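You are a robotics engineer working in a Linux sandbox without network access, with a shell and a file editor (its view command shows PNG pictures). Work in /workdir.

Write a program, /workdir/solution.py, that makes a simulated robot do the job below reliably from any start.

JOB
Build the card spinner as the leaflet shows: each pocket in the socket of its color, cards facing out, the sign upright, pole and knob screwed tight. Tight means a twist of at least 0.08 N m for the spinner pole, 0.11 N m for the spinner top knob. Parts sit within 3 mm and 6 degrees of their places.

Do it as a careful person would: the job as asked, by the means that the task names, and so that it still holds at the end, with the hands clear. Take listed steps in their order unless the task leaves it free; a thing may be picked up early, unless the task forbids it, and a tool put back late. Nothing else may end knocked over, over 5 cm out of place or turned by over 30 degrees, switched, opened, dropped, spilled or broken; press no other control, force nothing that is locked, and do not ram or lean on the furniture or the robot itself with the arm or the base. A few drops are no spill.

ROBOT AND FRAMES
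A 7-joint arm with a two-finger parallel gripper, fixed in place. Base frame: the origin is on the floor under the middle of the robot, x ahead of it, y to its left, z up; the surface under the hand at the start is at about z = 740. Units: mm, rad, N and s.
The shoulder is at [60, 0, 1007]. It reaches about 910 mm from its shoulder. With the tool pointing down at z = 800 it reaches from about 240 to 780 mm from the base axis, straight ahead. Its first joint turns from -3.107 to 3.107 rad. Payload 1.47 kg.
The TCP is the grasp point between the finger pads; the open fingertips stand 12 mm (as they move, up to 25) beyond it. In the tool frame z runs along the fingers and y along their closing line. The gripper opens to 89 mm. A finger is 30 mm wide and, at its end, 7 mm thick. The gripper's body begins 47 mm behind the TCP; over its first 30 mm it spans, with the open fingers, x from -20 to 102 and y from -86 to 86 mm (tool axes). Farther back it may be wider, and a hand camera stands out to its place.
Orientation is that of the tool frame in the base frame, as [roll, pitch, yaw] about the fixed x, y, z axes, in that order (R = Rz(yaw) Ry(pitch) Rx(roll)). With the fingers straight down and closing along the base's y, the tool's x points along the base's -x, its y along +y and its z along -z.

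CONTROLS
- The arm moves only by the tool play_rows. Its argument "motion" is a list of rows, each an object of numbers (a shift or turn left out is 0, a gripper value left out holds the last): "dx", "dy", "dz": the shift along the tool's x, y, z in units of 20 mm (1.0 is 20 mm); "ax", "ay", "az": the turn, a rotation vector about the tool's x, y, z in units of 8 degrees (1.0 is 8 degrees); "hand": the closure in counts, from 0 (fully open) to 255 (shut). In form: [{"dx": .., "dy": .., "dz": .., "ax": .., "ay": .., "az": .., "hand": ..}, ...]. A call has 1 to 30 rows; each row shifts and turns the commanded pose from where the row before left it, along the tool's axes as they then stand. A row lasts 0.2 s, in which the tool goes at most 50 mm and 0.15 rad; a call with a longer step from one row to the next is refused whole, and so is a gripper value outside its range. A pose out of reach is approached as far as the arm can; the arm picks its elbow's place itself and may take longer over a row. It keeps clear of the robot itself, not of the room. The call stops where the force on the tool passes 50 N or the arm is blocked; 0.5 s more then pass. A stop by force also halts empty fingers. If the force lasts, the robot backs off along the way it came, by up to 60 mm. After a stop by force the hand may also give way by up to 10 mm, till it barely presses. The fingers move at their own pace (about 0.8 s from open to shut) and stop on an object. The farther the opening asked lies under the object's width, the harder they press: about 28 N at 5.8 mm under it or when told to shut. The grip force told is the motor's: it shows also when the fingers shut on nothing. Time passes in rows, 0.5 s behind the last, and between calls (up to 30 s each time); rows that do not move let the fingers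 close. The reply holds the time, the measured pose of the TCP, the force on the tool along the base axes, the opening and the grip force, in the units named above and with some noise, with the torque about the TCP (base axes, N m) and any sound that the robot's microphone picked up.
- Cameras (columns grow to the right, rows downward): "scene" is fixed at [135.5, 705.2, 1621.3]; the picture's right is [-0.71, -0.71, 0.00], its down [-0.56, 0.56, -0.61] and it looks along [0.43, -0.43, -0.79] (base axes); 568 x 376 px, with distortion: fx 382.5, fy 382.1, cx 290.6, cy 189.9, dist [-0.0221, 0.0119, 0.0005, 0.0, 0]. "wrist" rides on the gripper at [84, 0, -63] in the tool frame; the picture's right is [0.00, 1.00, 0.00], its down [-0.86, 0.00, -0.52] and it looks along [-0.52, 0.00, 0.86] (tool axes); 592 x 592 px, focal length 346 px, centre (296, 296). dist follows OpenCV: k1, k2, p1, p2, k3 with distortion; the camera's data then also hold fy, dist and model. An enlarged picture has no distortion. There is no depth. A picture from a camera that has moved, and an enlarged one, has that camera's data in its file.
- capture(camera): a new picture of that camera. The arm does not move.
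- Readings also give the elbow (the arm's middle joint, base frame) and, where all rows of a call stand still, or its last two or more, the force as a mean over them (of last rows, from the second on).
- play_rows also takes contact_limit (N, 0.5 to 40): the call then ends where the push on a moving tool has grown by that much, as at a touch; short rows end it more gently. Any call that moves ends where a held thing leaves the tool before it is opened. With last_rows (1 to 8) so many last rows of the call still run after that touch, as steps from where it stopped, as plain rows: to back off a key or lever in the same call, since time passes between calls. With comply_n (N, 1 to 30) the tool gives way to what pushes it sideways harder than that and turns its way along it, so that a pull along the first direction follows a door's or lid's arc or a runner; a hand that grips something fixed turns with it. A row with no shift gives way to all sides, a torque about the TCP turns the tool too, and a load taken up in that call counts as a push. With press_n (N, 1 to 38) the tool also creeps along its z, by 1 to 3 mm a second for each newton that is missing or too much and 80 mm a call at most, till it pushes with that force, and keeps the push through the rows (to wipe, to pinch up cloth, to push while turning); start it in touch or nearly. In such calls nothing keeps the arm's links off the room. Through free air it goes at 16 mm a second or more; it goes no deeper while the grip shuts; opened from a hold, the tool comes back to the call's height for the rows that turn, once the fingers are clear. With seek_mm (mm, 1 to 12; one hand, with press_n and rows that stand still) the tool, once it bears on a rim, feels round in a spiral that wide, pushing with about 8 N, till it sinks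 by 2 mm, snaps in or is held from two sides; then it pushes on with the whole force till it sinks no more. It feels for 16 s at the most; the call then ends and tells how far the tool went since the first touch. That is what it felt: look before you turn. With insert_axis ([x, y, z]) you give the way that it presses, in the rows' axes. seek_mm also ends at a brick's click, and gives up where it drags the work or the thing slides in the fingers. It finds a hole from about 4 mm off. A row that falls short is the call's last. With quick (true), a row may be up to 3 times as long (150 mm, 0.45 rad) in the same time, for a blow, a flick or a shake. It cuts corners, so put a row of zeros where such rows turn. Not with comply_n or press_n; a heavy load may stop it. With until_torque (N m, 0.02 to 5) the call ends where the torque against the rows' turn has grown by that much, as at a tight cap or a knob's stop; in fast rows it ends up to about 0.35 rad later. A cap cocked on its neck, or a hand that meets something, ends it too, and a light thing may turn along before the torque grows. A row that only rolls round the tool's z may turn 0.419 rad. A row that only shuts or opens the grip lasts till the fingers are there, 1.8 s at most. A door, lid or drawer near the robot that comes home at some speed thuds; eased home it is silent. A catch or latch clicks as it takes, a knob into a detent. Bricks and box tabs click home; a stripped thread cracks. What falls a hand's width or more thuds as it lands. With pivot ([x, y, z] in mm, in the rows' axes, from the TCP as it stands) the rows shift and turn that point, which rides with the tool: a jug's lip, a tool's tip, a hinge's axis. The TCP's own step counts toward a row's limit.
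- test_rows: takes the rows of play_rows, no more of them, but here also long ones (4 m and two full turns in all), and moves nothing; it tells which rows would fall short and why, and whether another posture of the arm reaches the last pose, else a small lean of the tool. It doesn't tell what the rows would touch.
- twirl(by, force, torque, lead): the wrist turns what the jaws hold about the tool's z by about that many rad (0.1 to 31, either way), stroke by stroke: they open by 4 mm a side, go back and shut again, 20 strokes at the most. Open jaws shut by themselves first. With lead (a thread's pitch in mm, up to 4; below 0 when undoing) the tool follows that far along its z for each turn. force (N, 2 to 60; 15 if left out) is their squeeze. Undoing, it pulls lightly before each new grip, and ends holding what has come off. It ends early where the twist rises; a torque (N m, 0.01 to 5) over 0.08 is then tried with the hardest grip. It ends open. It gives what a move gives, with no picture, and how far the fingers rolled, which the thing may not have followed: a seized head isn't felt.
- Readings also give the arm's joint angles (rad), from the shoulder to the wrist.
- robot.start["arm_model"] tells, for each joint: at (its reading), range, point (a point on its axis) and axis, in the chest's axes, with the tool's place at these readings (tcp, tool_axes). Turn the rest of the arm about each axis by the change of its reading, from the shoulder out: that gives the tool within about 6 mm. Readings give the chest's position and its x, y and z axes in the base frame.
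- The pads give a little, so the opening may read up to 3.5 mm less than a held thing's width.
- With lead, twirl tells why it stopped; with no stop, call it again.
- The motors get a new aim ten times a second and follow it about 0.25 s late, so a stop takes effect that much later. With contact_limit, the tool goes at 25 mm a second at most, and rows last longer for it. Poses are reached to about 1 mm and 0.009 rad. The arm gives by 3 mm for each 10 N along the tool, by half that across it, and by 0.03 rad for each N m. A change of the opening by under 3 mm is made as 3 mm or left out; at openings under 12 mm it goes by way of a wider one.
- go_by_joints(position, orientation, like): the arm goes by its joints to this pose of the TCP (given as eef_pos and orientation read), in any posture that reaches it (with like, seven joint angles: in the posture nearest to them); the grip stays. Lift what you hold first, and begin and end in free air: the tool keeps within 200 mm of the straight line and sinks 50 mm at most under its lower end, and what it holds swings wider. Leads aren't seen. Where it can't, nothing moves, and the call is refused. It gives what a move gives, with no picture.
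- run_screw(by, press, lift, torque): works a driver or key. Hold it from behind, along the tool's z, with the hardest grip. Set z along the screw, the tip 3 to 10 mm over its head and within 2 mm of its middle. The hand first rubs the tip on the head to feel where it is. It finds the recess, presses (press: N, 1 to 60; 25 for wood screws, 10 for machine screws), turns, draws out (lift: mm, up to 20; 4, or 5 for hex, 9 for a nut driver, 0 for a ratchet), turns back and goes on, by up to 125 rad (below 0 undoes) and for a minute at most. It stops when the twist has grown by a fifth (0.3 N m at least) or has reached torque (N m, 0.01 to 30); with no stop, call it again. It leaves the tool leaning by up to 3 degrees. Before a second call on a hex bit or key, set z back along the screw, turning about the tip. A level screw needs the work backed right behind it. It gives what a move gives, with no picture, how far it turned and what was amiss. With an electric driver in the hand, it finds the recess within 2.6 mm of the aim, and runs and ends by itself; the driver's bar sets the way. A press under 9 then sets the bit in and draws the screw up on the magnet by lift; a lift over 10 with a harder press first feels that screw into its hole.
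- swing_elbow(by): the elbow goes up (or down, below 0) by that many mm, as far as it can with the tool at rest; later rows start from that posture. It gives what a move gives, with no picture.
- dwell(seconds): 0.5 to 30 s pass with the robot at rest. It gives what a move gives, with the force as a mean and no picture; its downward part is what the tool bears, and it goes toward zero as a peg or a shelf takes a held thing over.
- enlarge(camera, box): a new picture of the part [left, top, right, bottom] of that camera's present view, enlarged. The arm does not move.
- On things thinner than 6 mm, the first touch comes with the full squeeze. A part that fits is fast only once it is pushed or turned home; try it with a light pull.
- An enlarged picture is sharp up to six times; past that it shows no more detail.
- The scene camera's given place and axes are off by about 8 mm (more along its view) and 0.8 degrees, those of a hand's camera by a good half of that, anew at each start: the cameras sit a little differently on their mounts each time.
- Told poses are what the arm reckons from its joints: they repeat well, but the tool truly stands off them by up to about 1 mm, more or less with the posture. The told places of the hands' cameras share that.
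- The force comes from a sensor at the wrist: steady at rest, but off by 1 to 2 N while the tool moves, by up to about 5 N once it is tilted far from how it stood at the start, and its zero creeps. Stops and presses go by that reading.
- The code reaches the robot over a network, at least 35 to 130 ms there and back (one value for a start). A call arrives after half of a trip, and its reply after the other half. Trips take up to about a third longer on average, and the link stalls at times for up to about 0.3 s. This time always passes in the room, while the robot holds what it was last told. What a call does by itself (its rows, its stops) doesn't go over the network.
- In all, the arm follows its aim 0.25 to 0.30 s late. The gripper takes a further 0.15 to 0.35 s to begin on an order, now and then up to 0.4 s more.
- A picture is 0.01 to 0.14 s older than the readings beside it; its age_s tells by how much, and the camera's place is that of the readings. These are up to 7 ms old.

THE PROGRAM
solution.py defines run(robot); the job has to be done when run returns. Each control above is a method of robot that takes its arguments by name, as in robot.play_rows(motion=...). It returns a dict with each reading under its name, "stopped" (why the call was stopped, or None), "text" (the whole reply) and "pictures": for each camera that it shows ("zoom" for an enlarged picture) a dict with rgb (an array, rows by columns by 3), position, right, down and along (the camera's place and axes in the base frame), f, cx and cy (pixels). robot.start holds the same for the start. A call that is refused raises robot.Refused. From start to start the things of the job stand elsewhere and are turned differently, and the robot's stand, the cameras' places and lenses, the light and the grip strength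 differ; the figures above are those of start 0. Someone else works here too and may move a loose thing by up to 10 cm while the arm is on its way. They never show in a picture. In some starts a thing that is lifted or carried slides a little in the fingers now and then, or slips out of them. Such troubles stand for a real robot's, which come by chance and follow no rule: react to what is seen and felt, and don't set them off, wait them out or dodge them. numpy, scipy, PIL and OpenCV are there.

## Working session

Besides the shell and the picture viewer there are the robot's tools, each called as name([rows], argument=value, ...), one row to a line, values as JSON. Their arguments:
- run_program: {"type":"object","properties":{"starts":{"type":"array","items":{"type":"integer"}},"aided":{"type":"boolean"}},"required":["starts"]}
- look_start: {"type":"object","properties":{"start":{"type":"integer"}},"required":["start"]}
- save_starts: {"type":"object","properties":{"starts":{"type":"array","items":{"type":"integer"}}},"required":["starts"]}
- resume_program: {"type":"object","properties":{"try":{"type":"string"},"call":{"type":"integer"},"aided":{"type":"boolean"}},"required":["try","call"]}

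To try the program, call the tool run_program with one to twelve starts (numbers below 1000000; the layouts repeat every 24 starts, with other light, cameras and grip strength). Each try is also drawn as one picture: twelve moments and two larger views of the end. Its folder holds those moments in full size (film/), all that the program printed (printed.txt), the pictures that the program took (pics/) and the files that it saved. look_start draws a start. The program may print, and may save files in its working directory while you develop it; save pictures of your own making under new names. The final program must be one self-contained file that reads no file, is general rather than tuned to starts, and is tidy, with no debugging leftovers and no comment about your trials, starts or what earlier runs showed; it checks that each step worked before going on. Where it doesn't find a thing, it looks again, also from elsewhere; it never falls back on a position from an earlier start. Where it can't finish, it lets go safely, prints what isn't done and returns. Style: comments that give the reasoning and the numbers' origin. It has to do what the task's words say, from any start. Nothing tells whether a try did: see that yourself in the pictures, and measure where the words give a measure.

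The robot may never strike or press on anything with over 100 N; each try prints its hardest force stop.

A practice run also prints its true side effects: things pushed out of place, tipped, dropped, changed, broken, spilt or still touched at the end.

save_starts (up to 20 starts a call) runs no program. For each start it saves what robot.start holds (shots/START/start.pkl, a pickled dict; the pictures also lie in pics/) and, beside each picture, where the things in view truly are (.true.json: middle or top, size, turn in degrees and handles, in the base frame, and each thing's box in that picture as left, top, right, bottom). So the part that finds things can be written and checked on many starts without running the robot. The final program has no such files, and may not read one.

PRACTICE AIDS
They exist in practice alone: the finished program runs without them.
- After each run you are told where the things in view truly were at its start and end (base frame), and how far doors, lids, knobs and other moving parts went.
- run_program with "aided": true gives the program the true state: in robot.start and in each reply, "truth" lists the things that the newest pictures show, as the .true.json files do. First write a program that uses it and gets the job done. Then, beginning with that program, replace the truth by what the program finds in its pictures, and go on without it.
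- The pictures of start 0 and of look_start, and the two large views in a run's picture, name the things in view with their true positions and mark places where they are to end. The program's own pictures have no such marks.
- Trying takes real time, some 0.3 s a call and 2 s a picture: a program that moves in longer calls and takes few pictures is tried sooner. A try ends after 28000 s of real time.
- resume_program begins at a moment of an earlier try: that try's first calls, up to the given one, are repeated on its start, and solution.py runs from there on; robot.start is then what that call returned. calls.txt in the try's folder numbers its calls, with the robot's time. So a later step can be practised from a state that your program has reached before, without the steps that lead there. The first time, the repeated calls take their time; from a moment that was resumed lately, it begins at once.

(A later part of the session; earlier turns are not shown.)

```bash
cd /workdir && ls -la . src dev tmp runs | head -120 && wc -l src/*.py dev/*.py
```

```text
.:
total 64
drwxr-xr-x  9 agent agent  4096 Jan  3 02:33 .
drwxr-xr-x 22 root  root   4096 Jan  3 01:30 ..
drwxr-xr-x  2 agent agent  4096 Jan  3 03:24 dev
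-rw-r--r--  1 agent agent   855 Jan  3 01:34 mont.py
drwxr-xr-x  2 agent agent  4096 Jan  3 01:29 pics
-rwxr-xr-x  1 agent agent   172 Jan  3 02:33 pp.sh
drwxr-xr-x 21 agent agent  4096 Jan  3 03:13 runs
drwxr-xr-x 26 agent agent  4096 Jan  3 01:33 shots
-rw-r--r--  1 agent agent 17755 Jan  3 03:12 solution.py
drwxr-xr-x  2 agent agent  4096 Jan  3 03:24 src
drwxr-xr-x  3 agent agent  4096 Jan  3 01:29 start0
drwxr-xr-x  2 agent agent  4096 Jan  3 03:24 tmp

dev:
total 108
drwxr-xr-x 2 agent agent 4096 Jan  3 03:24 .
drwxr-xr-x 9 agent agent 4096 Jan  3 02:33 ..
-rw-r--r-- 1 agent agent 2225 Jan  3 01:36 base0.py
-rw-r--r-- 1 agent agent 4187 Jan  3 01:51 exp1.py
-rw-r--r-- 1 agent agent 1522 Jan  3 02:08 exp2.py
-rw-r--r-- 1 agent agent 3557 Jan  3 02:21 exp3.py
-rw-r--r-- 1 agent agent 2943 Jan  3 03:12 exp4.py
-rw-r--r-- 1 agent agent 2806 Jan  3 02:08 exphead.py
-rw-r--r-- 1 agent agent 1379 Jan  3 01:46 g1.py
-rw-r--r-- 1 agent agent 3690 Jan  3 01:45 grid0.py
-rw-r--r-- 1 agent agent  717 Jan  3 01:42 kin0.py
-rw-r--r-- 1 agent agent 4321 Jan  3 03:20 lib.py
-rw-r--r-- 1 agent agent  282 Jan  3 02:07 mounts.pkl
-rw-r--r-- 1 agent agent  878 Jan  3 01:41 off.py
-rw-r--r-- 1 agent agent 1087 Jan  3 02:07 t1.py
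-rw-r--r-- 1 agent agent  523 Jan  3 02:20 t2.py
-rw-r--r-- 1 agent agent  356 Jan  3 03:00 t3.py
-rw-r--r-- 1 agent agent  564 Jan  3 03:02 t4.py
-rw-r--r-- 1 agent agent  221 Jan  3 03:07 t5.py
-rw-r--r-- 1 agent agent  444 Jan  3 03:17 t6.py
-rw-r--r-- 1 agent agent 3002 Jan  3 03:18 t7.py
-rw-r--r-- 1 agent agent 2398 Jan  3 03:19 t7b.py
-rw-r--r-- 1 agent agent 1818 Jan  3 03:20 t8.py
-rw-r--r-- 1 agent agent 4088 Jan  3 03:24 t9.py
-rw-r--r-- 1 agent agent 1368 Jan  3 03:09 tail.py

runs:
total 84
drwxr-xr-x 21 agent agent 4096 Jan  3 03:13 .
drwxr-xr-x  9 agent agent 4096 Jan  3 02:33 ..
drwxr-xr-x  4 agent agent 4096 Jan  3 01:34 003_start0
drwxr-xr-x  4 agent agent 4096 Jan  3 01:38 004_start0
drwxr-xr-x  4 agent agent 4096 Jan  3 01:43 005_start0
drwxr-xr-x  4 agent agent 4096 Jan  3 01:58 006_start15
drwxr-xr-x  4 agent agent 4096 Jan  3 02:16 007_start15
drwxr-xr-x  4 agent agent 4096 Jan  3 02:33 008_start15
drwxr-xr-x  4 agent agent 4096 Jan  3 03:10 010_start26
drwxr-xr-x  4 agent agent 4096 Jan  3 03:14 011_start24
drwxr-xr-x  4 agent agent 4096 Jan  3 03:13 011_start25
drwxr-xr-x  4 agent agent 4096 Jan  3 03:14 011_start27
drwxr-xr-x  4 agent agent 4096 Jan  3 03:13 011_start28
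drwxr-xr-x  4 agent agent 4096 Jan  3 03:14 011_start29
drwxr-xr-x  4 agent agent 4096 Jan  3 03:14 011_start30
drwxr-xr-x  4 agent agent 4096 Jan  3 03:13 011_start35
drwxr-xr-x  4 agent agent 4096 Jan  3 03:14 011_start37
drwxr-xr-x  4 agent agent 4096 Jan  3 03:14 011_start40
drwxr-xr-x  4 agent agent 4096 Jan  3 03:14 011_start41
drwxr-xr-x  4 agent agent 4096 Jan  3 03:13 011_start42
drwxr-xr-x  4 agent agent 4096 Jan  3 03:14 011_start45

src:
total 52
drwxr-xr-x 2 agent agent 4096 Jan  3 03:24 .
drwxr-xr-x 9 agent agent 4096 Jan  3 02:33 ..
-rw-r--r-- 1 agent agent 1773 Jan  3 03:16 a_head.py
-rw-r--r-- 1 agent agent 5915 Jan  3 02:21 b_arm.py
-rw-r--r-- 1 agent agent 9586 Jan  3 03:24 c_solids.py
-rw-r--r-- 1 agent agent 8408 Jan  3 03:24 d_view.py
-rw-r--r-- 1 agent agent 6197 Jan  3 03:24 e_fit.py

tmp:
total 114160
drwxr-xr-x 2 agent agent      4096 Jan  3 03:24 .
drwxr-xr-x 9 agent agent      4096 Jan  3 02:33 ..
-rw-r--r-- 1 agent agent   1960688 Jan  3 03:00 a.png
-rw-r--r-- 1 agent agent      3098 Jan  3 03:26 a.txt
-rw-r--r-- 1 agent agent   1119816 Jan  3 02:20 b.png
-rw-r--r-- 1 agent agent      2653 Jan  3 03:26 b.txt
-rw-r--r-- 1 agent agent   2498956 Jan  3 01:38 c.png
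-rw-r--r-- 1 agent agent   1670395 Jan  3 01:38 d.png
-rw-r--r-- 1 agent agent 109427704 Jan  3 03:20 db.pkl
-rw-r--r-- 1 agent agent    190674 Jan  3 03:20 m.png
   68 src/a_head.py
  118 src/b_arm.py
  200 src/c_solids.py
  167 src/d_view.py
  117 src/e_fit.py
   42 dev/base0.py
   60 dev/exp1.py
   23 dev/exp2.py
   35 dev/exp3.py
   54 dev/exp4.py
   44 dev/exphead.py
   28 dev/g1.py
   63 dev/grid0.py
   14 dev/kin0.py
   67 dev/lib.py
   18 dev/off.py
   15 dev/t1.py
   11 dev/t2.py
    5 dev/t3.py
   11 dev/t4.py
    5 dev/t5.py
    9 dev/t6.py
   39 dev/t7.py
   37 dev/t7b.py
   27 dev/t8.py
   59 dev/t9.py
   34 dev/tail.py
 1370 total
```

```bash
cd /workdir && cat src/a_head.py src/b_arm.py
```

```text
"""Builds the card spinner in the leaflet's order: foot, bearing ring, turntable, brass collar,
pole (screwed), four card pockets, sign plate, sign drum, top knob (screwed).

Units are mm, rad and N. A pose is a pair (position, rotation matrix) in the base frame.
"""
import functools
import itertools

import cv2
import numpy as np
from scipy import ndimage
from scipy.optimize import least_squares
from scipy.spatial import ConvexHull
from scipy.spatial.transform import Rotation

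UP = np.array([0.0, 0.0, 1.0])


class Setback(Exception):
    """A step went wrong in a way that a new look and a new attempt may mend."""


# ---------------------------------------------------------------- geometry

def unit(v):
    return v / (np.linalg.norm(v, axis=-1, keepdims=True) + 1e-12)


def wrap(angle):
    return (angle + np.pi) % (2 * np.pi) - np.pi


def turn(vector):
    """The rotation matrix of a rotation vector."""
    return cv2.Rodrigues(np.asarray(vector, float))[0]


def turn_of(matrix):
    return Rotation.from_matrix(matrix).as_rotvec()


def about_z(angle):
    return turn([0, 0, angle])


def heading(v):
    return np.arctan2(v[1], v[0])


def angle_between(a, b):
    return np.arccos(np.clip(unit(a) @ unit(b), -1, 1))


def swing(a, b):
    """The least rotation that takes direction a to direction b."""
    axis = np.cross(a, b)
    if np.linalg.norm(axis) < 1e-9:
        axis = np.cross(a, [0.6, 0.8, 0.0])
    return turn(unit(axis) * angle_between(a, b))


def hand_axes(yaw, lean=0.0):
    """Tool axes with a level closing line and the camera on the side of heading yaw.

    With lean 0 the fingers point straight down; a lean above 0 swings them toward yaw.
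    """
    return about_z(yaw) @ np.diag([1.0, -1.0, -1.0]) @ turn([0, lean, 0])


# ---------------------------------------------------------------- the arm

# Link sizes, from robot.start["arm_model"]. The forearm's roll axis runs 0.2225 rad off the line
# from the elbow to the wrist's centre; the TCP is 247 along and 76 across the tool from that centre.
SHOULDER_AHEAD, UPPER_ARM, FOREARM, FOREARM_KINK = 60.0, 297.7, 351.2, 0.2225
TOOL_ALONG, TOOL_ACROSS = 247.0, 76.0
FULL_OPENING = 89.0


def finger_reach(opening):
    """How far the fingertips stand beyond the TCP: they swing on 55 mm links (felt on the mat)."""
    return 25.3 - 55 + np.sqrt(55 ** 2 - ((opening - 19) / 2) ** 2)


def counts(opening):
    return float(np.clip(255 * (1 - opening / FULL_OPENING), 0, 255))


class Arm:
    """Absolute moves on top of play_rows, with the elbow kept up and away from the side walls."""

    def __init__(self, robot):
        self.robot = robot
        self.shoulder = np.array(robot.start["chest position"]) + [SHOULDER_AHEAD, 0, 0]
        self.read(robot.start)
        self.forget_aim()

    def read(self, reply):
        self.reply = reply
        self.p = np.array(reply["eef_pos"], float)
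        self.R = Rotation.from_euler("xyz", reply["orientation"]).as_matrix()
        self.joints = np.array(reply["joint angles"])
        self.force = np.array(reply["contact_force"], float)
        self.opening = reply["opening"]
        return reply

    def forget_aim(self):
        """Rows add to the robot's commanded pose, which a stop sets to about the measured one."""
        self.aim_p, self.aim_R = self.p.copy(), self.R.copy()

    def posture(self, p, R):
        """(stretch from shoulder to wrist, the seven joint angles) with the elbow straight up."""
        z = R[:, 2]
        base = p - TOOL_ALONG * z - self.shoulder
        across = unit(base * [1, 1, 0] - z * (base[:2] @ z[:2]))
        for _ in range(10):
            wrist = base - TOOL_ACROSS * across
            stretch = np.linalg.norm(wrist)
            span = np.clip(stretch, 100, UPPER_ARM + FOREARM - 0.01)
            out, rise = unit(wrist * [1, 1, 0]), np.arcsin(wrist[2] / stretch)
            at_wrist = np.arccos((span ** 2 + FOREARM ** 2 - UPPER_ARM ** 2) / (2 * span * FOREARM))
            slope = rise - at_wrist - FOREARM_KINK
            forearm = out * np.cos(slope) + UP * np.sin(slope)
            across = unit(forearm - z * (forearm @ z))
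        at_shoulder = np.arcsin(np.clip(np.sin(at_wrist) * FOREARM / UPPER_ARM, -1, 1))
        side, bend = np.cross(UP, out), unit(np.cross(forearm, z))
        lift = np.pi / 2 - rise - at_shoulder - 0.177  # the upper arm is kinked by 0.177 rad, too
        return stretch, np.array([
            heading(out), lift, 0.0, np.pi / 2 - slope - lift,
            np.arctan2(np.cross(side, bend) @ forearm, side @ bend), angle_between(forearm, z),
            np.arctan2(np.cross(across, R[:, 0]) @ z, across @ R[:, 0])])

    def reaches(self, p, R, roll=2.85):
        """Whether the pose keeps off full stretch, a straight wrist and the last joint's stops."""
        stretch, q = self.posture(p, R)
        return 250 < stretch < 645 and 0.3 < q[5] < 2.6 and abs(q[4]) < 1.7 and abs(q[6]) < roll

    def line(self, p0, R0, p1, R1, step=40.0):
        """Poses from one to another, turning the way round that the last joint allows."""
        q0, q1 = self.posture(p0, R0)[1], self.posture(p1, R1)[1]
        q0[6] = self.joints[6] + wrap(q0[6] - self.joints[6])
        spin = 0.0
        if np.linalg.norm(turn_of(R1 @ R0.T)) > 0.5:
            rough = (q1[0] - q0[0]) - (q1[6] - q0[6]) - (q1[4] - q0[4]) * 0.5
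            spin = rough + wrap(heading(R1[:, 1]) - heading(R0[:, 1]) - rough)
        rest = turn_of(about_z(-spin) @ R1 @ R0.T)
        # A row may go 50 mm and 0.15 rad; the eased steps are at most 1.3 times their mean.
        steps = max(np.linalg.norm(p1 - p0) / step, np.hypot(spin, np.linalg.norm(rest)) / 0.11)
        t = np.linspace(0, 1, int(np.ceil(1.2 * steps + 1e-6)) + 1)[1:]
        t = t - 0.2 * np.sin(2 * np.pi * t) / (2 * np.pi)
        return [(p0 + k * (p1 - p0), about_z(k * spin) @ turn(k * rest) @ R0) for k in t]

    def play(self, poses, opening=None, **options):
        """Runs through the poses, one row each. Returns why it stopped, or None."""
        for first in range(0, len(poses), 30):
            rows = []
            for p, R in poses[first:first + 30]:
                shift = self.aim_R.T @ (p - self.aim_p) / 20
                twist = turn_of(self.aim_R.T @ R) / np.radians(8)
                rows.append(dict(zip(("dx", "dy", "dz", "ax", "ay", "az"), map(float, (*shift, *twist)))))
                if opening is not None:
                    rows[-1]["hand"] = counts(opening)
                self.aim_p, self.aim_R = p, R
            reply = self.read(self.robot.play_rows(motion=rows, **options))
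            if reply["stopped"] or "press_n" in options or "out of reach" in reply["text"]:
                self.forget_aim()
                return reply["stopped"] or ("out of reach" if "out of reach" in reply["text"] else None)
        return None

    def move(self, p, R=None, step=40.0, **options):
        R = self.aim_R if R is None else R
        return self.play(self.line(self.aim_p, self.aim_R, np.array(p, float), R, step), **options)

    def rest(self, rows=1, **options):
        return self.play([(self.aim_p, self.aim_R)] * rows, **options)

    def set_fingers(self, opening):
        self.rest(opening=opening)

    def settle(self, p, R, within=0.25, tries=8):
        """Nudges the aim till the measured pose is on the spot: the joints have some 0.7 mm of play."""
        for _ in range(tries):
            miss, twist = p - self.p, turn_of(R @ self.R.T)
            if np.linalg.norm(miss[:2]) < within and abs(miss[2]) < 0.8 and np.linalg.norm(twist) < 0.006:
                break
            self.move(self.aim_p + miss, turn(0.7 * twist) @ self.aim_R)
```

```bash
cd /workdir && cat src/c_solids.py
```

```text
# ---------------------------------------------------------------- solids

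def lathe(*profile):
    """Corners of a turned piece, from (radius, height) pairs."""
    sides = 48 if max(radius for radius, _ in profile) > 30 else 24
    angles = np.arange(sides) * 2 * np.pi / sides
    rim = np.stack([np.cos(angles), np.sin(angles), 0 * angles], 1) * (1 + (np.pi / sides) ** 2 / 3)
    return np.concatenate([radius * rim + z * UP for radius, z in profile])


def disc(radius, bottom, top):
    return lathe((radius, bottom), (radius, top))


def block(xs, ys, zs):
    return np.array(list(itertools.product(xs, ys, zs)), float)


def frame(xs, ys, zs):
    """The four corners of a flat block, in their order round it."""
    return block(xs, ys, zs)[[0, 1, 3, 2]]


def strokes(starts, ends, step):
    """Points along line segments: (segment's index, point, direction, length that it stands for)."""
    lengths = np.linalg.norm(ends - starts, axis=1)
    numbers = np.ceil(lengths / step).astype(int)
    index = np.repeat(np.arange(len(starts)), numbers)
    t = np.concatenate([(np.arange(n) + 0.5) / n for n in numbers])
    along = (ends - starts)[index]
    return index, starts[index] + t[:, None] * along, unit(along), (lengths / numbers)[index]


class Shape:
    """A union of convex pieces, with points along its edges and on its skin.

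    pieces: (corners, colour). patches: (outline, outward normal, colour) of flat, convex marks
    such as holes and labels. A colour of None is one that can't be relied on.
    """

    def __init__(self, pieces, patches=(), step=3.0):
        self.pieces, self.patches, self.planes, edges, skin = pieces, patches, [], [], []
        chance = np.random.default_rng(0)
        for corners, colour in pieces:
            hull = ConvexHull(corners)
            normals, triangles = hull.equations[:, :3], hull.points[hull.simplices]
            self.planes.append(np.unique(hull.equations.round(4), axis=0))
            face, k = np.nonzero((hull.neighbors > np.arange(len(normals))[:, None])
                                 & (np.einsum("fc,fkc->fk", normals, normals[hull.neighbors]) < 0.9999))
            index, *line = strokes(triangles[face, k - 1], triangles[face, k - 2], step)
            edges.append((*line, normals[face][index], normals[hull.neighbors[face, k]][index]))
            areas = np.linalg.norm(np.cross(*(triangles[:, 1:] - triangles[:, :1]).swapaxes(0, 1)), axis=1)
            face = chance.choice(len(areas), int(hull.area / step ** 2) + 8, p=areas / areas.sum())
            points = np.einsum("fk,fkc->fc", chance.dirichlet([1, 1, 1], len(face)), triangles[face])
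            skin.append((points, normals[face], np.full(len(face), colour, object)))
        points, normals, colours = map(np.concatenate, zip(*skin))
        for outline, normal, colour in patches:
            sides = np.roll(outline, -1, 0) - outline
            index, *line = strokes(outline, outline + sides, step)
            edges.append((*line, *np.tile(np.array(normal, float), (2, len(index), 1))))
            hand = np.cross(sides, points[:, None] - outline) @ normal
            colours[((hand > 0).all(1) | (hand < 0).all(1)) & (abs((points - outline[0]) @ normal) < 1)] = colour
        outer = chance.permutation(np.flatnonzero(self.distance(points + 0.5 * normals) > 0))
        self.skin, self.skin_normals, self.skin_colours = points[outer], normals[outer], colours[outer]
        self.edge, self.edge_along, self.edge_length, self.left, self.right = map(np.concatenate, zip(*edges))
        bend = (self.left * self.right).sum(1)
        self.drawn = (bend < 0.7) | (bend > 0.99999)
        self.corners = np.concatenate([corners for corners, _ in pieces])
        self.points = np.concatenate([self.skin, self.corners])
        self.middle = (self.corners.min(0) + self.corners.max(0)) / 2
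        self.radius = np.linalg.norm(self.corners - self.middle, axis=1).max()

    def distance(self, points):
        """A lower bound on each point's distance from the shape; below 0 inside it."""
        return np.min([(points @ planes[:, :3].T + planes[:, 3]).max(1) for planes in self.planes], 0)

    def hides(self, points, eye):
        """Which points have a piece between them and the eye (0.4 mm of skin doesn't count)."""
        rays = unit(eye - points)
        to_middle = self.middle - points
        passing = to_middle - rays * np.maximum((to_middle * rays).sum(1), 0)[:, None]
        hidden = np.zeros(len(points), bool)
        index = np.flatnonzero(np.linalg.norm(passing, axis=1) < self.radius)
        for planes in self.planes if len(index) else ():
            near = points[index] @ planes[:, :3].T + planes[:, 3] + 0.4
            far = planes[:, :3] @ eye + planes[:, 3] + 0.4
            crossing = near / (near - far + 1e-9)
            enters = np.where(near > 0, np.where(far > 0, 2, crossing), 0).max(1)
            leaves = np.where((near <= 0) & (far > 0), crossing, 1).min(1)
            hidden[index] |= enters < leaves
        return hidden


class Thing:
    """A shape at a pose."""

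    def __init__(self, shape, p, R=np.eye(3)):
        self.shape, self.p, self.R = shape, np.array(p, float), R

    def to_world(self, points):
        return self.p + points @ self.R.T

    def to_local(self, points):
        return (points - self.p) @ self.R

    @property
    def middle(self):
        return self.to_world(self.shape.middle)

    @property
    def tilt(self):
        return angle_between(self.R[:, 2], UP)

    @property
    def heights(self):
        z = self.to_world(self.shape.corners)[:, 2]
        return z.min(), z.max()

    def moved(self, shift=0.0, rotation=np.eye(3)):
        """The same shape, turned about its middle and shifted."""
        return Thing(self.shape, self.middle + shift + rotation @ (self.p - self.middle), rotation @ self.R)

    def seen_from(self, p, R):
        """Its pose in the frame (p, R)."""
        return Thing(self.shape, (self.p - p) @ R, R.T @ self.R)

    def carried_to(self, p, R):
        """The inverse of seen_from."""
        return Thing(self.shape, p + R @ self.p, R @ self.R)


# The gripper in the tool frame: the maker's figures, and the fingers as the camera shows them.
PALM = Shape([(block((-22, 22), (-40, 40), (-77, -47)), None)], step=10.0)
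WRIST = Shape([(block((-38, 38), (-48, 48), (-150, -77)), None), (disc(50, -300, -150), None),
               (np.r_[block((62, 108), (-22, 22), (-95, -42)), block([38], (-12, 12), (-140, -100))], None)],
              step=12.0)


@functools.lru_cache(None)
def fingers_shape(opening):
    tip, y, pieces = finger_reach(opening), opening / 2, []
    for side in (-1, 1):
        pieces += [block((-15, 15), (side * y, side * (y + 7)), (tip, tip - 19)),
                   block((-15, 15), (side * y, side * (y + 13)), (tip - 19, tip - 62)),
                   np.r_[block((-17, 17), (side * (y + 5), side * (y + 22)), [tip - 48]),
                         block((-17, 17), (side * 10, side * (y + 42)), (-60, -80))]]
    return Shape([(corners, None) for corners in pieces], step=6.0)


def hand_at(p, R, opening):
    """Fingers, palm and wrist; the last holds the camera and so hides nothing from it."""
    return [Thing(shape, p, R) for shape in (fingers_shape(round(opening)), PALM, WRIST)]


# ---------------------------------------------------------------- the kit

# Each part's origin is the middle of its underside, with z up as it sits in the spinner.
# The sizes were measured in close views against the mat's grid.
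SOCKET_RADIUS = 54.5
SOCKET_HEADINGS = {"yellow": 0.0, "green": np.pi / 2, "blue": np.pi, "red": -np.pi / 2}


def washer(radius, bore, height, colour):
    return Shape([(disc(radius, 0, height), colour)],
                 [(lathe((bore, 0)), -UP, None), (lathe((bore, height)), UP, None)], step=radius / 9)


def turntable_shape():
    pieces = [(lathe((80, 0), (83.7, 3.5), (83.7, 4.7)), "wood"), (disc(13, 4.5, 19), "wood")]
    for colour, angle in SOCKET_HEADINGS.items():
        socket = block((SOCKET_RADIUS - 12.9, SOCKET_RADIUS + 12.9), (-37.3, 37.3), (4.5, 16))
        pieces.append((socket @ about_z(angle).T, colour))
    return Shape(pieces, [(lathe((6.5, 19)), UP, None)], step=4.0)


def pocket_shape(colour):
    """The cards face -y. They stand in a tray with a low front wall and sloping side walls."""
    pieces = [(block((-34, 34), (-10, 10), (0, 30)), colour),
              (block((-34, 34), (6.5, 10), (29, 83.5)), colour),
              (block((-31.3, 31.3), (-2.7, 6.5), (29, 82)), "card")]
    for xs in ((-34, -31.3), (31.3, 34)):
        pieces.append((np.r_[block(xs, (-10, 10), [29]), block(xs, (-3.4, 10), [83.5])], colour))
    return Shape(pieces, [(frame((-28, 28), [-10], (14, 27.4)), [0, -1, 0], "card")])


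FOOT = Shape([(lathe((75, 0), (75, 8), (20, 16)), "black"), (disc(20, 15.8, 18), "black"),
              (disc(6, 17, 57), "black"), (disc(4, 56, 68), None)], step=4.0)
HOLDER = Shape([(block((-35, 35), (-35, 35), (0, 11)), "wood"), (disc(3.5, 10, 21), "wood")])
RING = washer(20, 6.5, 10, "orange")
TURNTABLE = turntable_shape()
COLLAR = washer(11.5, 6.5, 9.5, "brass")
POLE = Shape([(disc(8, 0, 72), None), (disc(5, 71, 115), None), (disc(4, 114, 125), None)], step=2.0)
POCKETS = {colour: pocket_shape(colour) for colour in SOCKET_HEADINGS}
PLATE = washer(28, 5.5, 9, "brown")
DRUM = washer(24, 5.5, 34, "pink")
KNOB = Shape([(disc(9, 0, 12), "white"),
              (lathe((9, 11.5), (14, 16), (14, 26), (10, 32.5), (4, 35)), "white")],
             [(lathe((4, 0)), -UP, None)], step=1.5)
```

```bash
cd /workdir && cat src/d_view.py src/e_fit.py
```

```text
# ---------------------------------------------------------------- pictures and the camera's mount

MAT_TOP = 749.0   # the table is at 740 and the mat is 9 thick; the calibration refines it
GRID = 25.0       # pitch of the lines printed on the mat
FAINT_EDGE = 0.025  # change of brightness per pixel: above grain and soft shadows, below a part's outline

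# Ranges of hue (degrees), depth of colour and lightness, all from logarithms relative to the mat.
# Besides these, "odd" is any grey that stands out from the grey around it.
ANY = (-9, 360)
COLOURS = {
    "pink": ((0, 20), (0.25, 0.8), ANY), "red": ((18, 38), (0.45, 9), ANY),
    "orange": ((42, 63), (0.6, 9), ANY), "brown": ((40, 57), (0.15, 0.62), (-9, -0.25)),
    "wood": ((57, 76), (0.28, 0.75), ANY), "brass": ((63, 84), (0.4, 9), ANY),
    "yellow": ((71, 90), (0.55, 9), ANY), "green": ((120, 168), (0.25, 9), ANY),
    "blue": ((222, 258), (0.25, 9), ANY), "black": (ANY, (0, 0.16), (-9, -0.4)),
    "white": (ANY, (0, 0.18), (0.03, 9)), "card": (ANY, (0, 0.28), ANY)}


class View:
    """One picture with its camera; the columns of axes are right, down and along."""

    def __init__(self, picture, hand, mount=np.zeros(6)):
        u, _, vt = np.linalg.svd(np.array([picture[k] for k in ("right", "down", "along")]).T)
        self.told = np.array(picture["position"], float), u @ vt
        self.rgb = np.ascontiguousarray(picture["rgb"])
        self.f, self.middle = picture["f"], np.array([picture["cx"], picture["cy"]])
        self.size = np.array(self.rgb.shape[1::-1])
        # Logarithms make an edge's contrast the same in light and in shade.
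        self.log = np.log(self.rgb.astype(np.float32) + 14)
        self.hand, self.grey, self.paints = hand, np.zeros(3), {}
        self.remount(mount)

    def remount(self, mount):
        """mount: the camera's true offset (3) and turn (3) from its told place, in its own axes."""
        self.eye = self.told[0] + self.told[1] @ mount[:3]
        self.axes = self.told[1] @ turn(mount[3:6])

    def depth(self, points):
        return (points - self.eye) @ self.axes[:, 2]

    def project(self, points):
        local = (points - self.eye) @ self.axes
        return self.middle + self.f * local[..., :2] / np.maximum(local[..., 2:], 1.0)

    def shows(self, points, border=3):
        uv = self.project(points)
        return ((uv > border) & (uv < self.size - border)).all(-1) & (self.depth(points) > 20)

    def sees(self, points, things=()):
        """Which points are in the picture and hidden neither by the hand nor by the things."""
        seen = self.shows(points)
        for thing in (*self.hand, *things):
            if seen.any():
                seen[seen] = ~thing.shape.hides(thing.to_local(points[seen]), thing.to_local(self.eye))
        return seen

    def slopes(self):
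        """The colour gradient's energy in double-angle form (2), and its whole plus that of a faint edge."""
        rgb = cv2.GaussianBlur(self.rgb.astype(np.float32), (0, 0), 0.8)
        x, y = (cv2.Sobel(rgb, -1, *order, scale=1 / 8) for order in ((1, 0), (0, 1)))
        xx, yy, xy = (x * x).mean(2), (y * y).mean(2), (x * y).mean(2)
        faint = FAINT_EDGE * (cv2.GaussianBlur(rgb.mean(2), (0, 0), 3) + 14)
        return np.dstack([xx - yy, 2 * xy, xx + yy + faint ** 2])

    def paint(self, colour):
        """A map that is 1 where the picture has that colour, judged against the mat's grey."""
        if colour not in self.paints:
            red, green, blue = cv2.split(cv2.GaussianBlur(self.log, (0, 0), 0.7) - np.float32(self.grey))
            depth, hue = cv2.cartToPolar(red - green, (red + green) / 2 - blue, angleInDegrees=True)
            light = (red + green + blue) / 3
            if colour == "odd":
                level = np.clip(128 + 100 * light, 0, 255).astype(np.uint8)
                mask = (depth < 0.25) & (cv2.absdiff(level, cv2.medianBlur(level, 51)) > 10)
            else:
                mask = np.all([(low <= value) & (value <= high)
                               for value, (low, high) in zip((hue, depth, light), COLOURS[colour])], 0)
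            self.paints[colour] = mask.astype(np.float32)
        return self.paints[colour]

    def on_plane(self, uv, z):
        """Where the rays of pixels meet the level z."""
        flat = (np.asarray(uv, float) - self.middle) / self.f
        rays = flat @ self.axes[:, :2].T + self.axes[:, 2]
        return self.eye + rays * ((z - self.eye[2]) / np.minimum(rays[..., 2:], -0.05))


def sample(image, uv):
    """Bilinear values at pixel coordinates, in which the first pixel's middle is (0.5, 0.5)."""
    grid = (uv.reshape(-1, uv.shape[-2], 2) - 0.5).astype(np.float32)
    values = cv2.remap(image, grid, None, cv2.INTER_LINEAR, borderMode=cv2.BORDER_REPLICATE)
    return values.reshape(uv.shape[:-1] + image.shape[2:])


def grid_lines(view, farthest):
    """Sub-pixel points on thin, faint, bright lines, with each line's heading on the mat."""
    grey = view.log.mean(2)
    x, y, xx, xy, yy = (ndimage.gaussian_filter(grey, 1.2, order=o)
                        for o in ((0, 1), (1, 0), (0, 2), (1, 1), (2, 0)))
    across = 0.5 * np.arctan2(-2 * xy, yy - xx)
    nx, ny = np.cos(across), np.sin(across)
    crest = xx * nx * nx + 2 * xy * nx * ny + yy * ny * ny
    shift = -(x * nx + y * ny) / np.minimum(crest, -1e-6)
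    contrast = ndimage.maximum_filter(grey, 9) - ndimage.minimum_filter(grey, 9)
    good = ((crest < -0.0035) & (abs(xx + yy - crest) < -0.3 * crest) & (contrast < 0.33)
            & (abs(shift * nx) <= 0.5) & (abs(shift * ny) <= 0.5))
    # Grain makes short crests only; a line's crest goes on for many pixels.
    labels, _ = ndimage.label(good, np.ones((3, 3)))
    good &= np.bincount(labels.ravel())[labels] >= 7
    normal = np.stack([nx[good], ny[good]], 1)
    uv = np.argwhere(good)[:, ::-1] + 0.5 + normal * shift[good][:, None]
    at = view.on_plane(uv, MAT_TOP)
    along = view.on_plane(uv + normal[:, ::-1] * [1, -1], MAT_TOP) - at
    near = np.linalg.norm(at - view.eye, axis=1) < farthest
    return uv[near], heading(along[near].T)


def grid_heading(headings):
    """The grid's heading, up to quarter turns."""
    angle = np.angle(np.exp(4j * headings).sum()) / 4
    for _ in range(3):
        off = wrap(4 * (headings - angle)) / 4
        angle += np.median(off[abs(off) < 0.15])
    return angle


def calibrate(views):
    """Finds the mount for which the mat's grid falls on itself in views of different yaw and lean.

    Returns the mount, the mat's height, the grid's heading and the share of line points that agree.
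    """
    lines = [grid_lines(view, 420) for view in views]
    angle = grid_heading(np.concatenate([headings for _, headings in lines]))
    points, families = [], []
    for uv, headings in lines:
        keep = np.flatnonzero(abs(wrap(4 * (headings - angle))) < 0.5)
        keep = keep[::max(1, len(keep) // 600)]
        points.append(uv[keep])
        families.append((abs(np.cos(headings[keep] - angle)) > 0.7).astype(int))
    family = np.concatenate(families)

    def crosswise(mount, z, grid_angle):
        """Each point's coordinate across its line."""
        for view in views:
            view.remount(mount)
        at = np.concatenate([view.on_plane(uv, z) for view, uv in zip(views, points)]) - views[0].told[0]
        return (at * about_z(grid_angle).T[family]).sum(1)

    def phases(c):
        wave = np.exp(2j * np.pi * c / GRID)
        return np.array([wave[family == k].sum() for k in (0, 1)])

    def misfit(x):
        return (crosswise(x[:6], x[6], x[7]) - x[8:][family] + GRID / 2) % GRID - GRID / 2

    # The grid repeats, so the offset is first searched over all that a mount may be off by.
    zero = crosswise(np.zeros(6), MAT_TOP, angle)
    slopes = np.array([crosswise(step, MAT_TOP, angle) - zero for step in np.eye(6)[:3]])
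    offsets = np.array(list(itertools.product(range(-15, 16, 3), range(-15, 16, 3), range(-33, 34, 3))))
    best = max(offsets, key=lambda offset: abs(phases(zero + offset @ slopes)).sum())
    x = np.r_[best, 0, 0, 0, MAT_TOP, angle, np.angle(phases(zero + best @ slopes)) * GRID / (2 * np.pi)]
    for scale in (3.0, 1.0, 0.4):
        x = least_squares(misfit, x, loss="cauchy", f_scale=scale, x_scale="jac").x
    share = np.mean(abs(misfit(x)) < 0.8)
    return x[:6], x[6], x[7], share



# ---------------------------------------------------------------- fitting shapes to pictures

def outline(thing, view, others):
    """The thing's edges that the view shows: points, their normals in the picture, and weights."""
    shape = thing.shape
    rays = thing.to_local(view.eye) - shape.edge
    left, right = (shape.left * rays).sum(1) > 0, (shape.right * rays).sum(1) > 0
    index = np.flatnonzero((left != right) | (left & shape.drawn))
    index = index[view.sees(thing.to_world(shape.edge[index]), [thing, *others])]
    points = thing.to_world(shape.edge[index])
    along = view.project(points + shape.edge_along[index] @ thing.R.T) - view.project(points)
    # An edge between two faces of one piece shows by shading alone, so it counts less.
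    weights = np.linalg.norm(along, axis=1) * shape.edge_length[index] * np.where((left != right)[index], 1, 0.5)
    return points, unit(along[:, ::-1] * [1, -1]), weights


def across(slopes, normals):
    """The gradient's energy along the normals less that square to them."""
    return (slopes[..., 0] * (normals[..., 0] ** 2 - normals[..., 1] ** 2)
            + slopes[..., 1] * 2 * normals[..., 0] * normals[..., 1])


def nearest_edges(view, points, normals, spread):
    """For each point, the offset (px) and the strength (0 to 1) of the best edge within its reach."""
    offsets = np.arange(-np.ceil(2 * spread) - 1, np.ceil(2 * spread) + 1.5)
    slopes = sample(view.slopes, view.project(points)[:, None] + offsets[:, None] * normals[:, None])
    energy = np.maximum(across(slopes, normals[:, None]), 0)
    before, here, after = (np.sqrt(energy[:, k:len(offsets) - 2 + k]) for k in range(3))
    peak = offsets[1:-1] + np.clip(0.5 * (after - before) / np.maximum(2 * here - before - after, 1e-6), -1, 1)
    strength = (energy / slopes[..., 2])[:, 1:-1] * ((here >= before) & (here > after))
    best = np.arange(len(points)), (strength * np.sqrt(here) * np.exp(-0.5 * (peak / spread) ** 2)).argmax(1)
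    return peak[best], strength[best]


def fit(thing, views, others, slack, axes=np.eye(3), spreads=(3, 2.5, 2, 1.5, 1.2, 1, 1)):
    """Moves the thing till its edges lie on those of the views.

    slack: how far it may be off, as three shifts (mm) and three turns (rad) along the columns of axes.
    """
    start, state = thing, np.zeros(6)
    for k, spread in enumerate(spreads):
        if k % 3 == 0:
            outlines = [outline(thing, view, others) for view in views]
            outlines = [(thing.to_local(points), *rest) for points, *rest in outlines]
        matrix, vector = np.eye(6), -state
        for view, (points, normals, weights) in zip(views, outlines):
            if len(points) < 5:
                continue
            points = thing.to_world(points)
            offsets, strengths = nearest_edges(view, points, normals, spread)
            slope = np.stack([((view.project(points + 0.1 * axis) - view.project(points)) * normals).sum(1) * 10
                              for axis in axes.T], 1)
            rows = np.c_[slope, np.cross((points - thing.middle) @ axes, slope)] * slack
            # Errors of neighbouring points are alike: about 10 px of edge make one reading.
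            weights = weights / 10 * strengths / (1 + (offsets / spread) ** 2) ** 2
            matrix += (rows.T * weights) @ rows
            vector += (rows.T * weights) @ offsets
        state = state + np.linalg.solve(matrix, vector)
        thing = start.moved(axes @ (state * slack)[:3], turn(axes @ (state * slack)[3:]))
    return thing


def edge_support(thing, views, others):
    """(share of the thing's outline that the views bear out, that outline's length in px)."""
    found, length = 0.0, 1e-6
    for view in views:
        points, normals, weights = outline(thing, view, others)
        if len(points):
            tolerance = np.hypot(1.0, 0.6 * view.f / view.depth(thing.middle))
            offsets, strengths = nearest_edges(view, points, normals, tolerance)
            found += weights @ (np.minimum(2 * strengths, 1) * np.exp(-0.5 * (offsets / tolerance) ** 4))
            length += weights.sum()
    return found / length, length


def painted_skin(thing, view, others, most=250):
    """Points of known colour on the faces that the view shows: points, colours, areas in px."""
    shape = thing.shape
    points, colours = thing.to_world(shape.skin[:most]), shape.skin_colours[:most]
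    facing = ((shape.skin_normals[:most] @ thing.R.T) * unit(view.eye - points)).sum(1)
    keep = (facing > 0.2) & colours.astype(bool)
    keep[keep] = view.sees(points[keep], [thing, *others])
    return points[keep], colours[keep], facing[keep] * (view.f / view.depth(points[keep])) ** 2


def paint_support(thing, views, others, shifts=np.zeros((1, 3))):
    """For each shift, the share of the thing's skin that shows its colour (a half if none is known)."""
    found, area = np.full(len(shifts), 0.5e-6), 1e-6
    for view in views:
        points, colours, areas = painted_skin(thing, view, others)
        for colour in set(colours):
            uv = view.project(points[colours == colour] + shifts[:, None])
            found += sample(view.paint(colour), uv) @ areas[colours == colour]
        area += areas.sum()
    return found / area


def best_shift(thing, views, others, shifts):
    """(rough score, thing) at the shift where edges and colours agree best."""
    found, length = np.zeros(len(shifts)), 30.0
    for view in views:
        points, normals, weights = outline(thing, view, others)
        if len(points):
            skip = len(points) // 120 + 1
            slopes = sample(view.slopes, view.project(points[::skip] + shifts[:, None]))
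            found += (across(slopes, normals[::skip]) / slopes[..., 2]) @ weights[::skip] * skip
            length += weights.sum()
    scores = found / length + 0.7 * paint_support(thing, views, others, shifts)
    return scores.max(), thing.moved(shifts[scores.argmax()])


def lattice(first, second, reach, step):
    """Shifts within the plane of two directions."""
    ticks = np.arange(-(reach // step), reach // step + 1) * step
    return (ticks[:, None, None] * first + ticks[:, None] * second).reshape(-1, 3)
```

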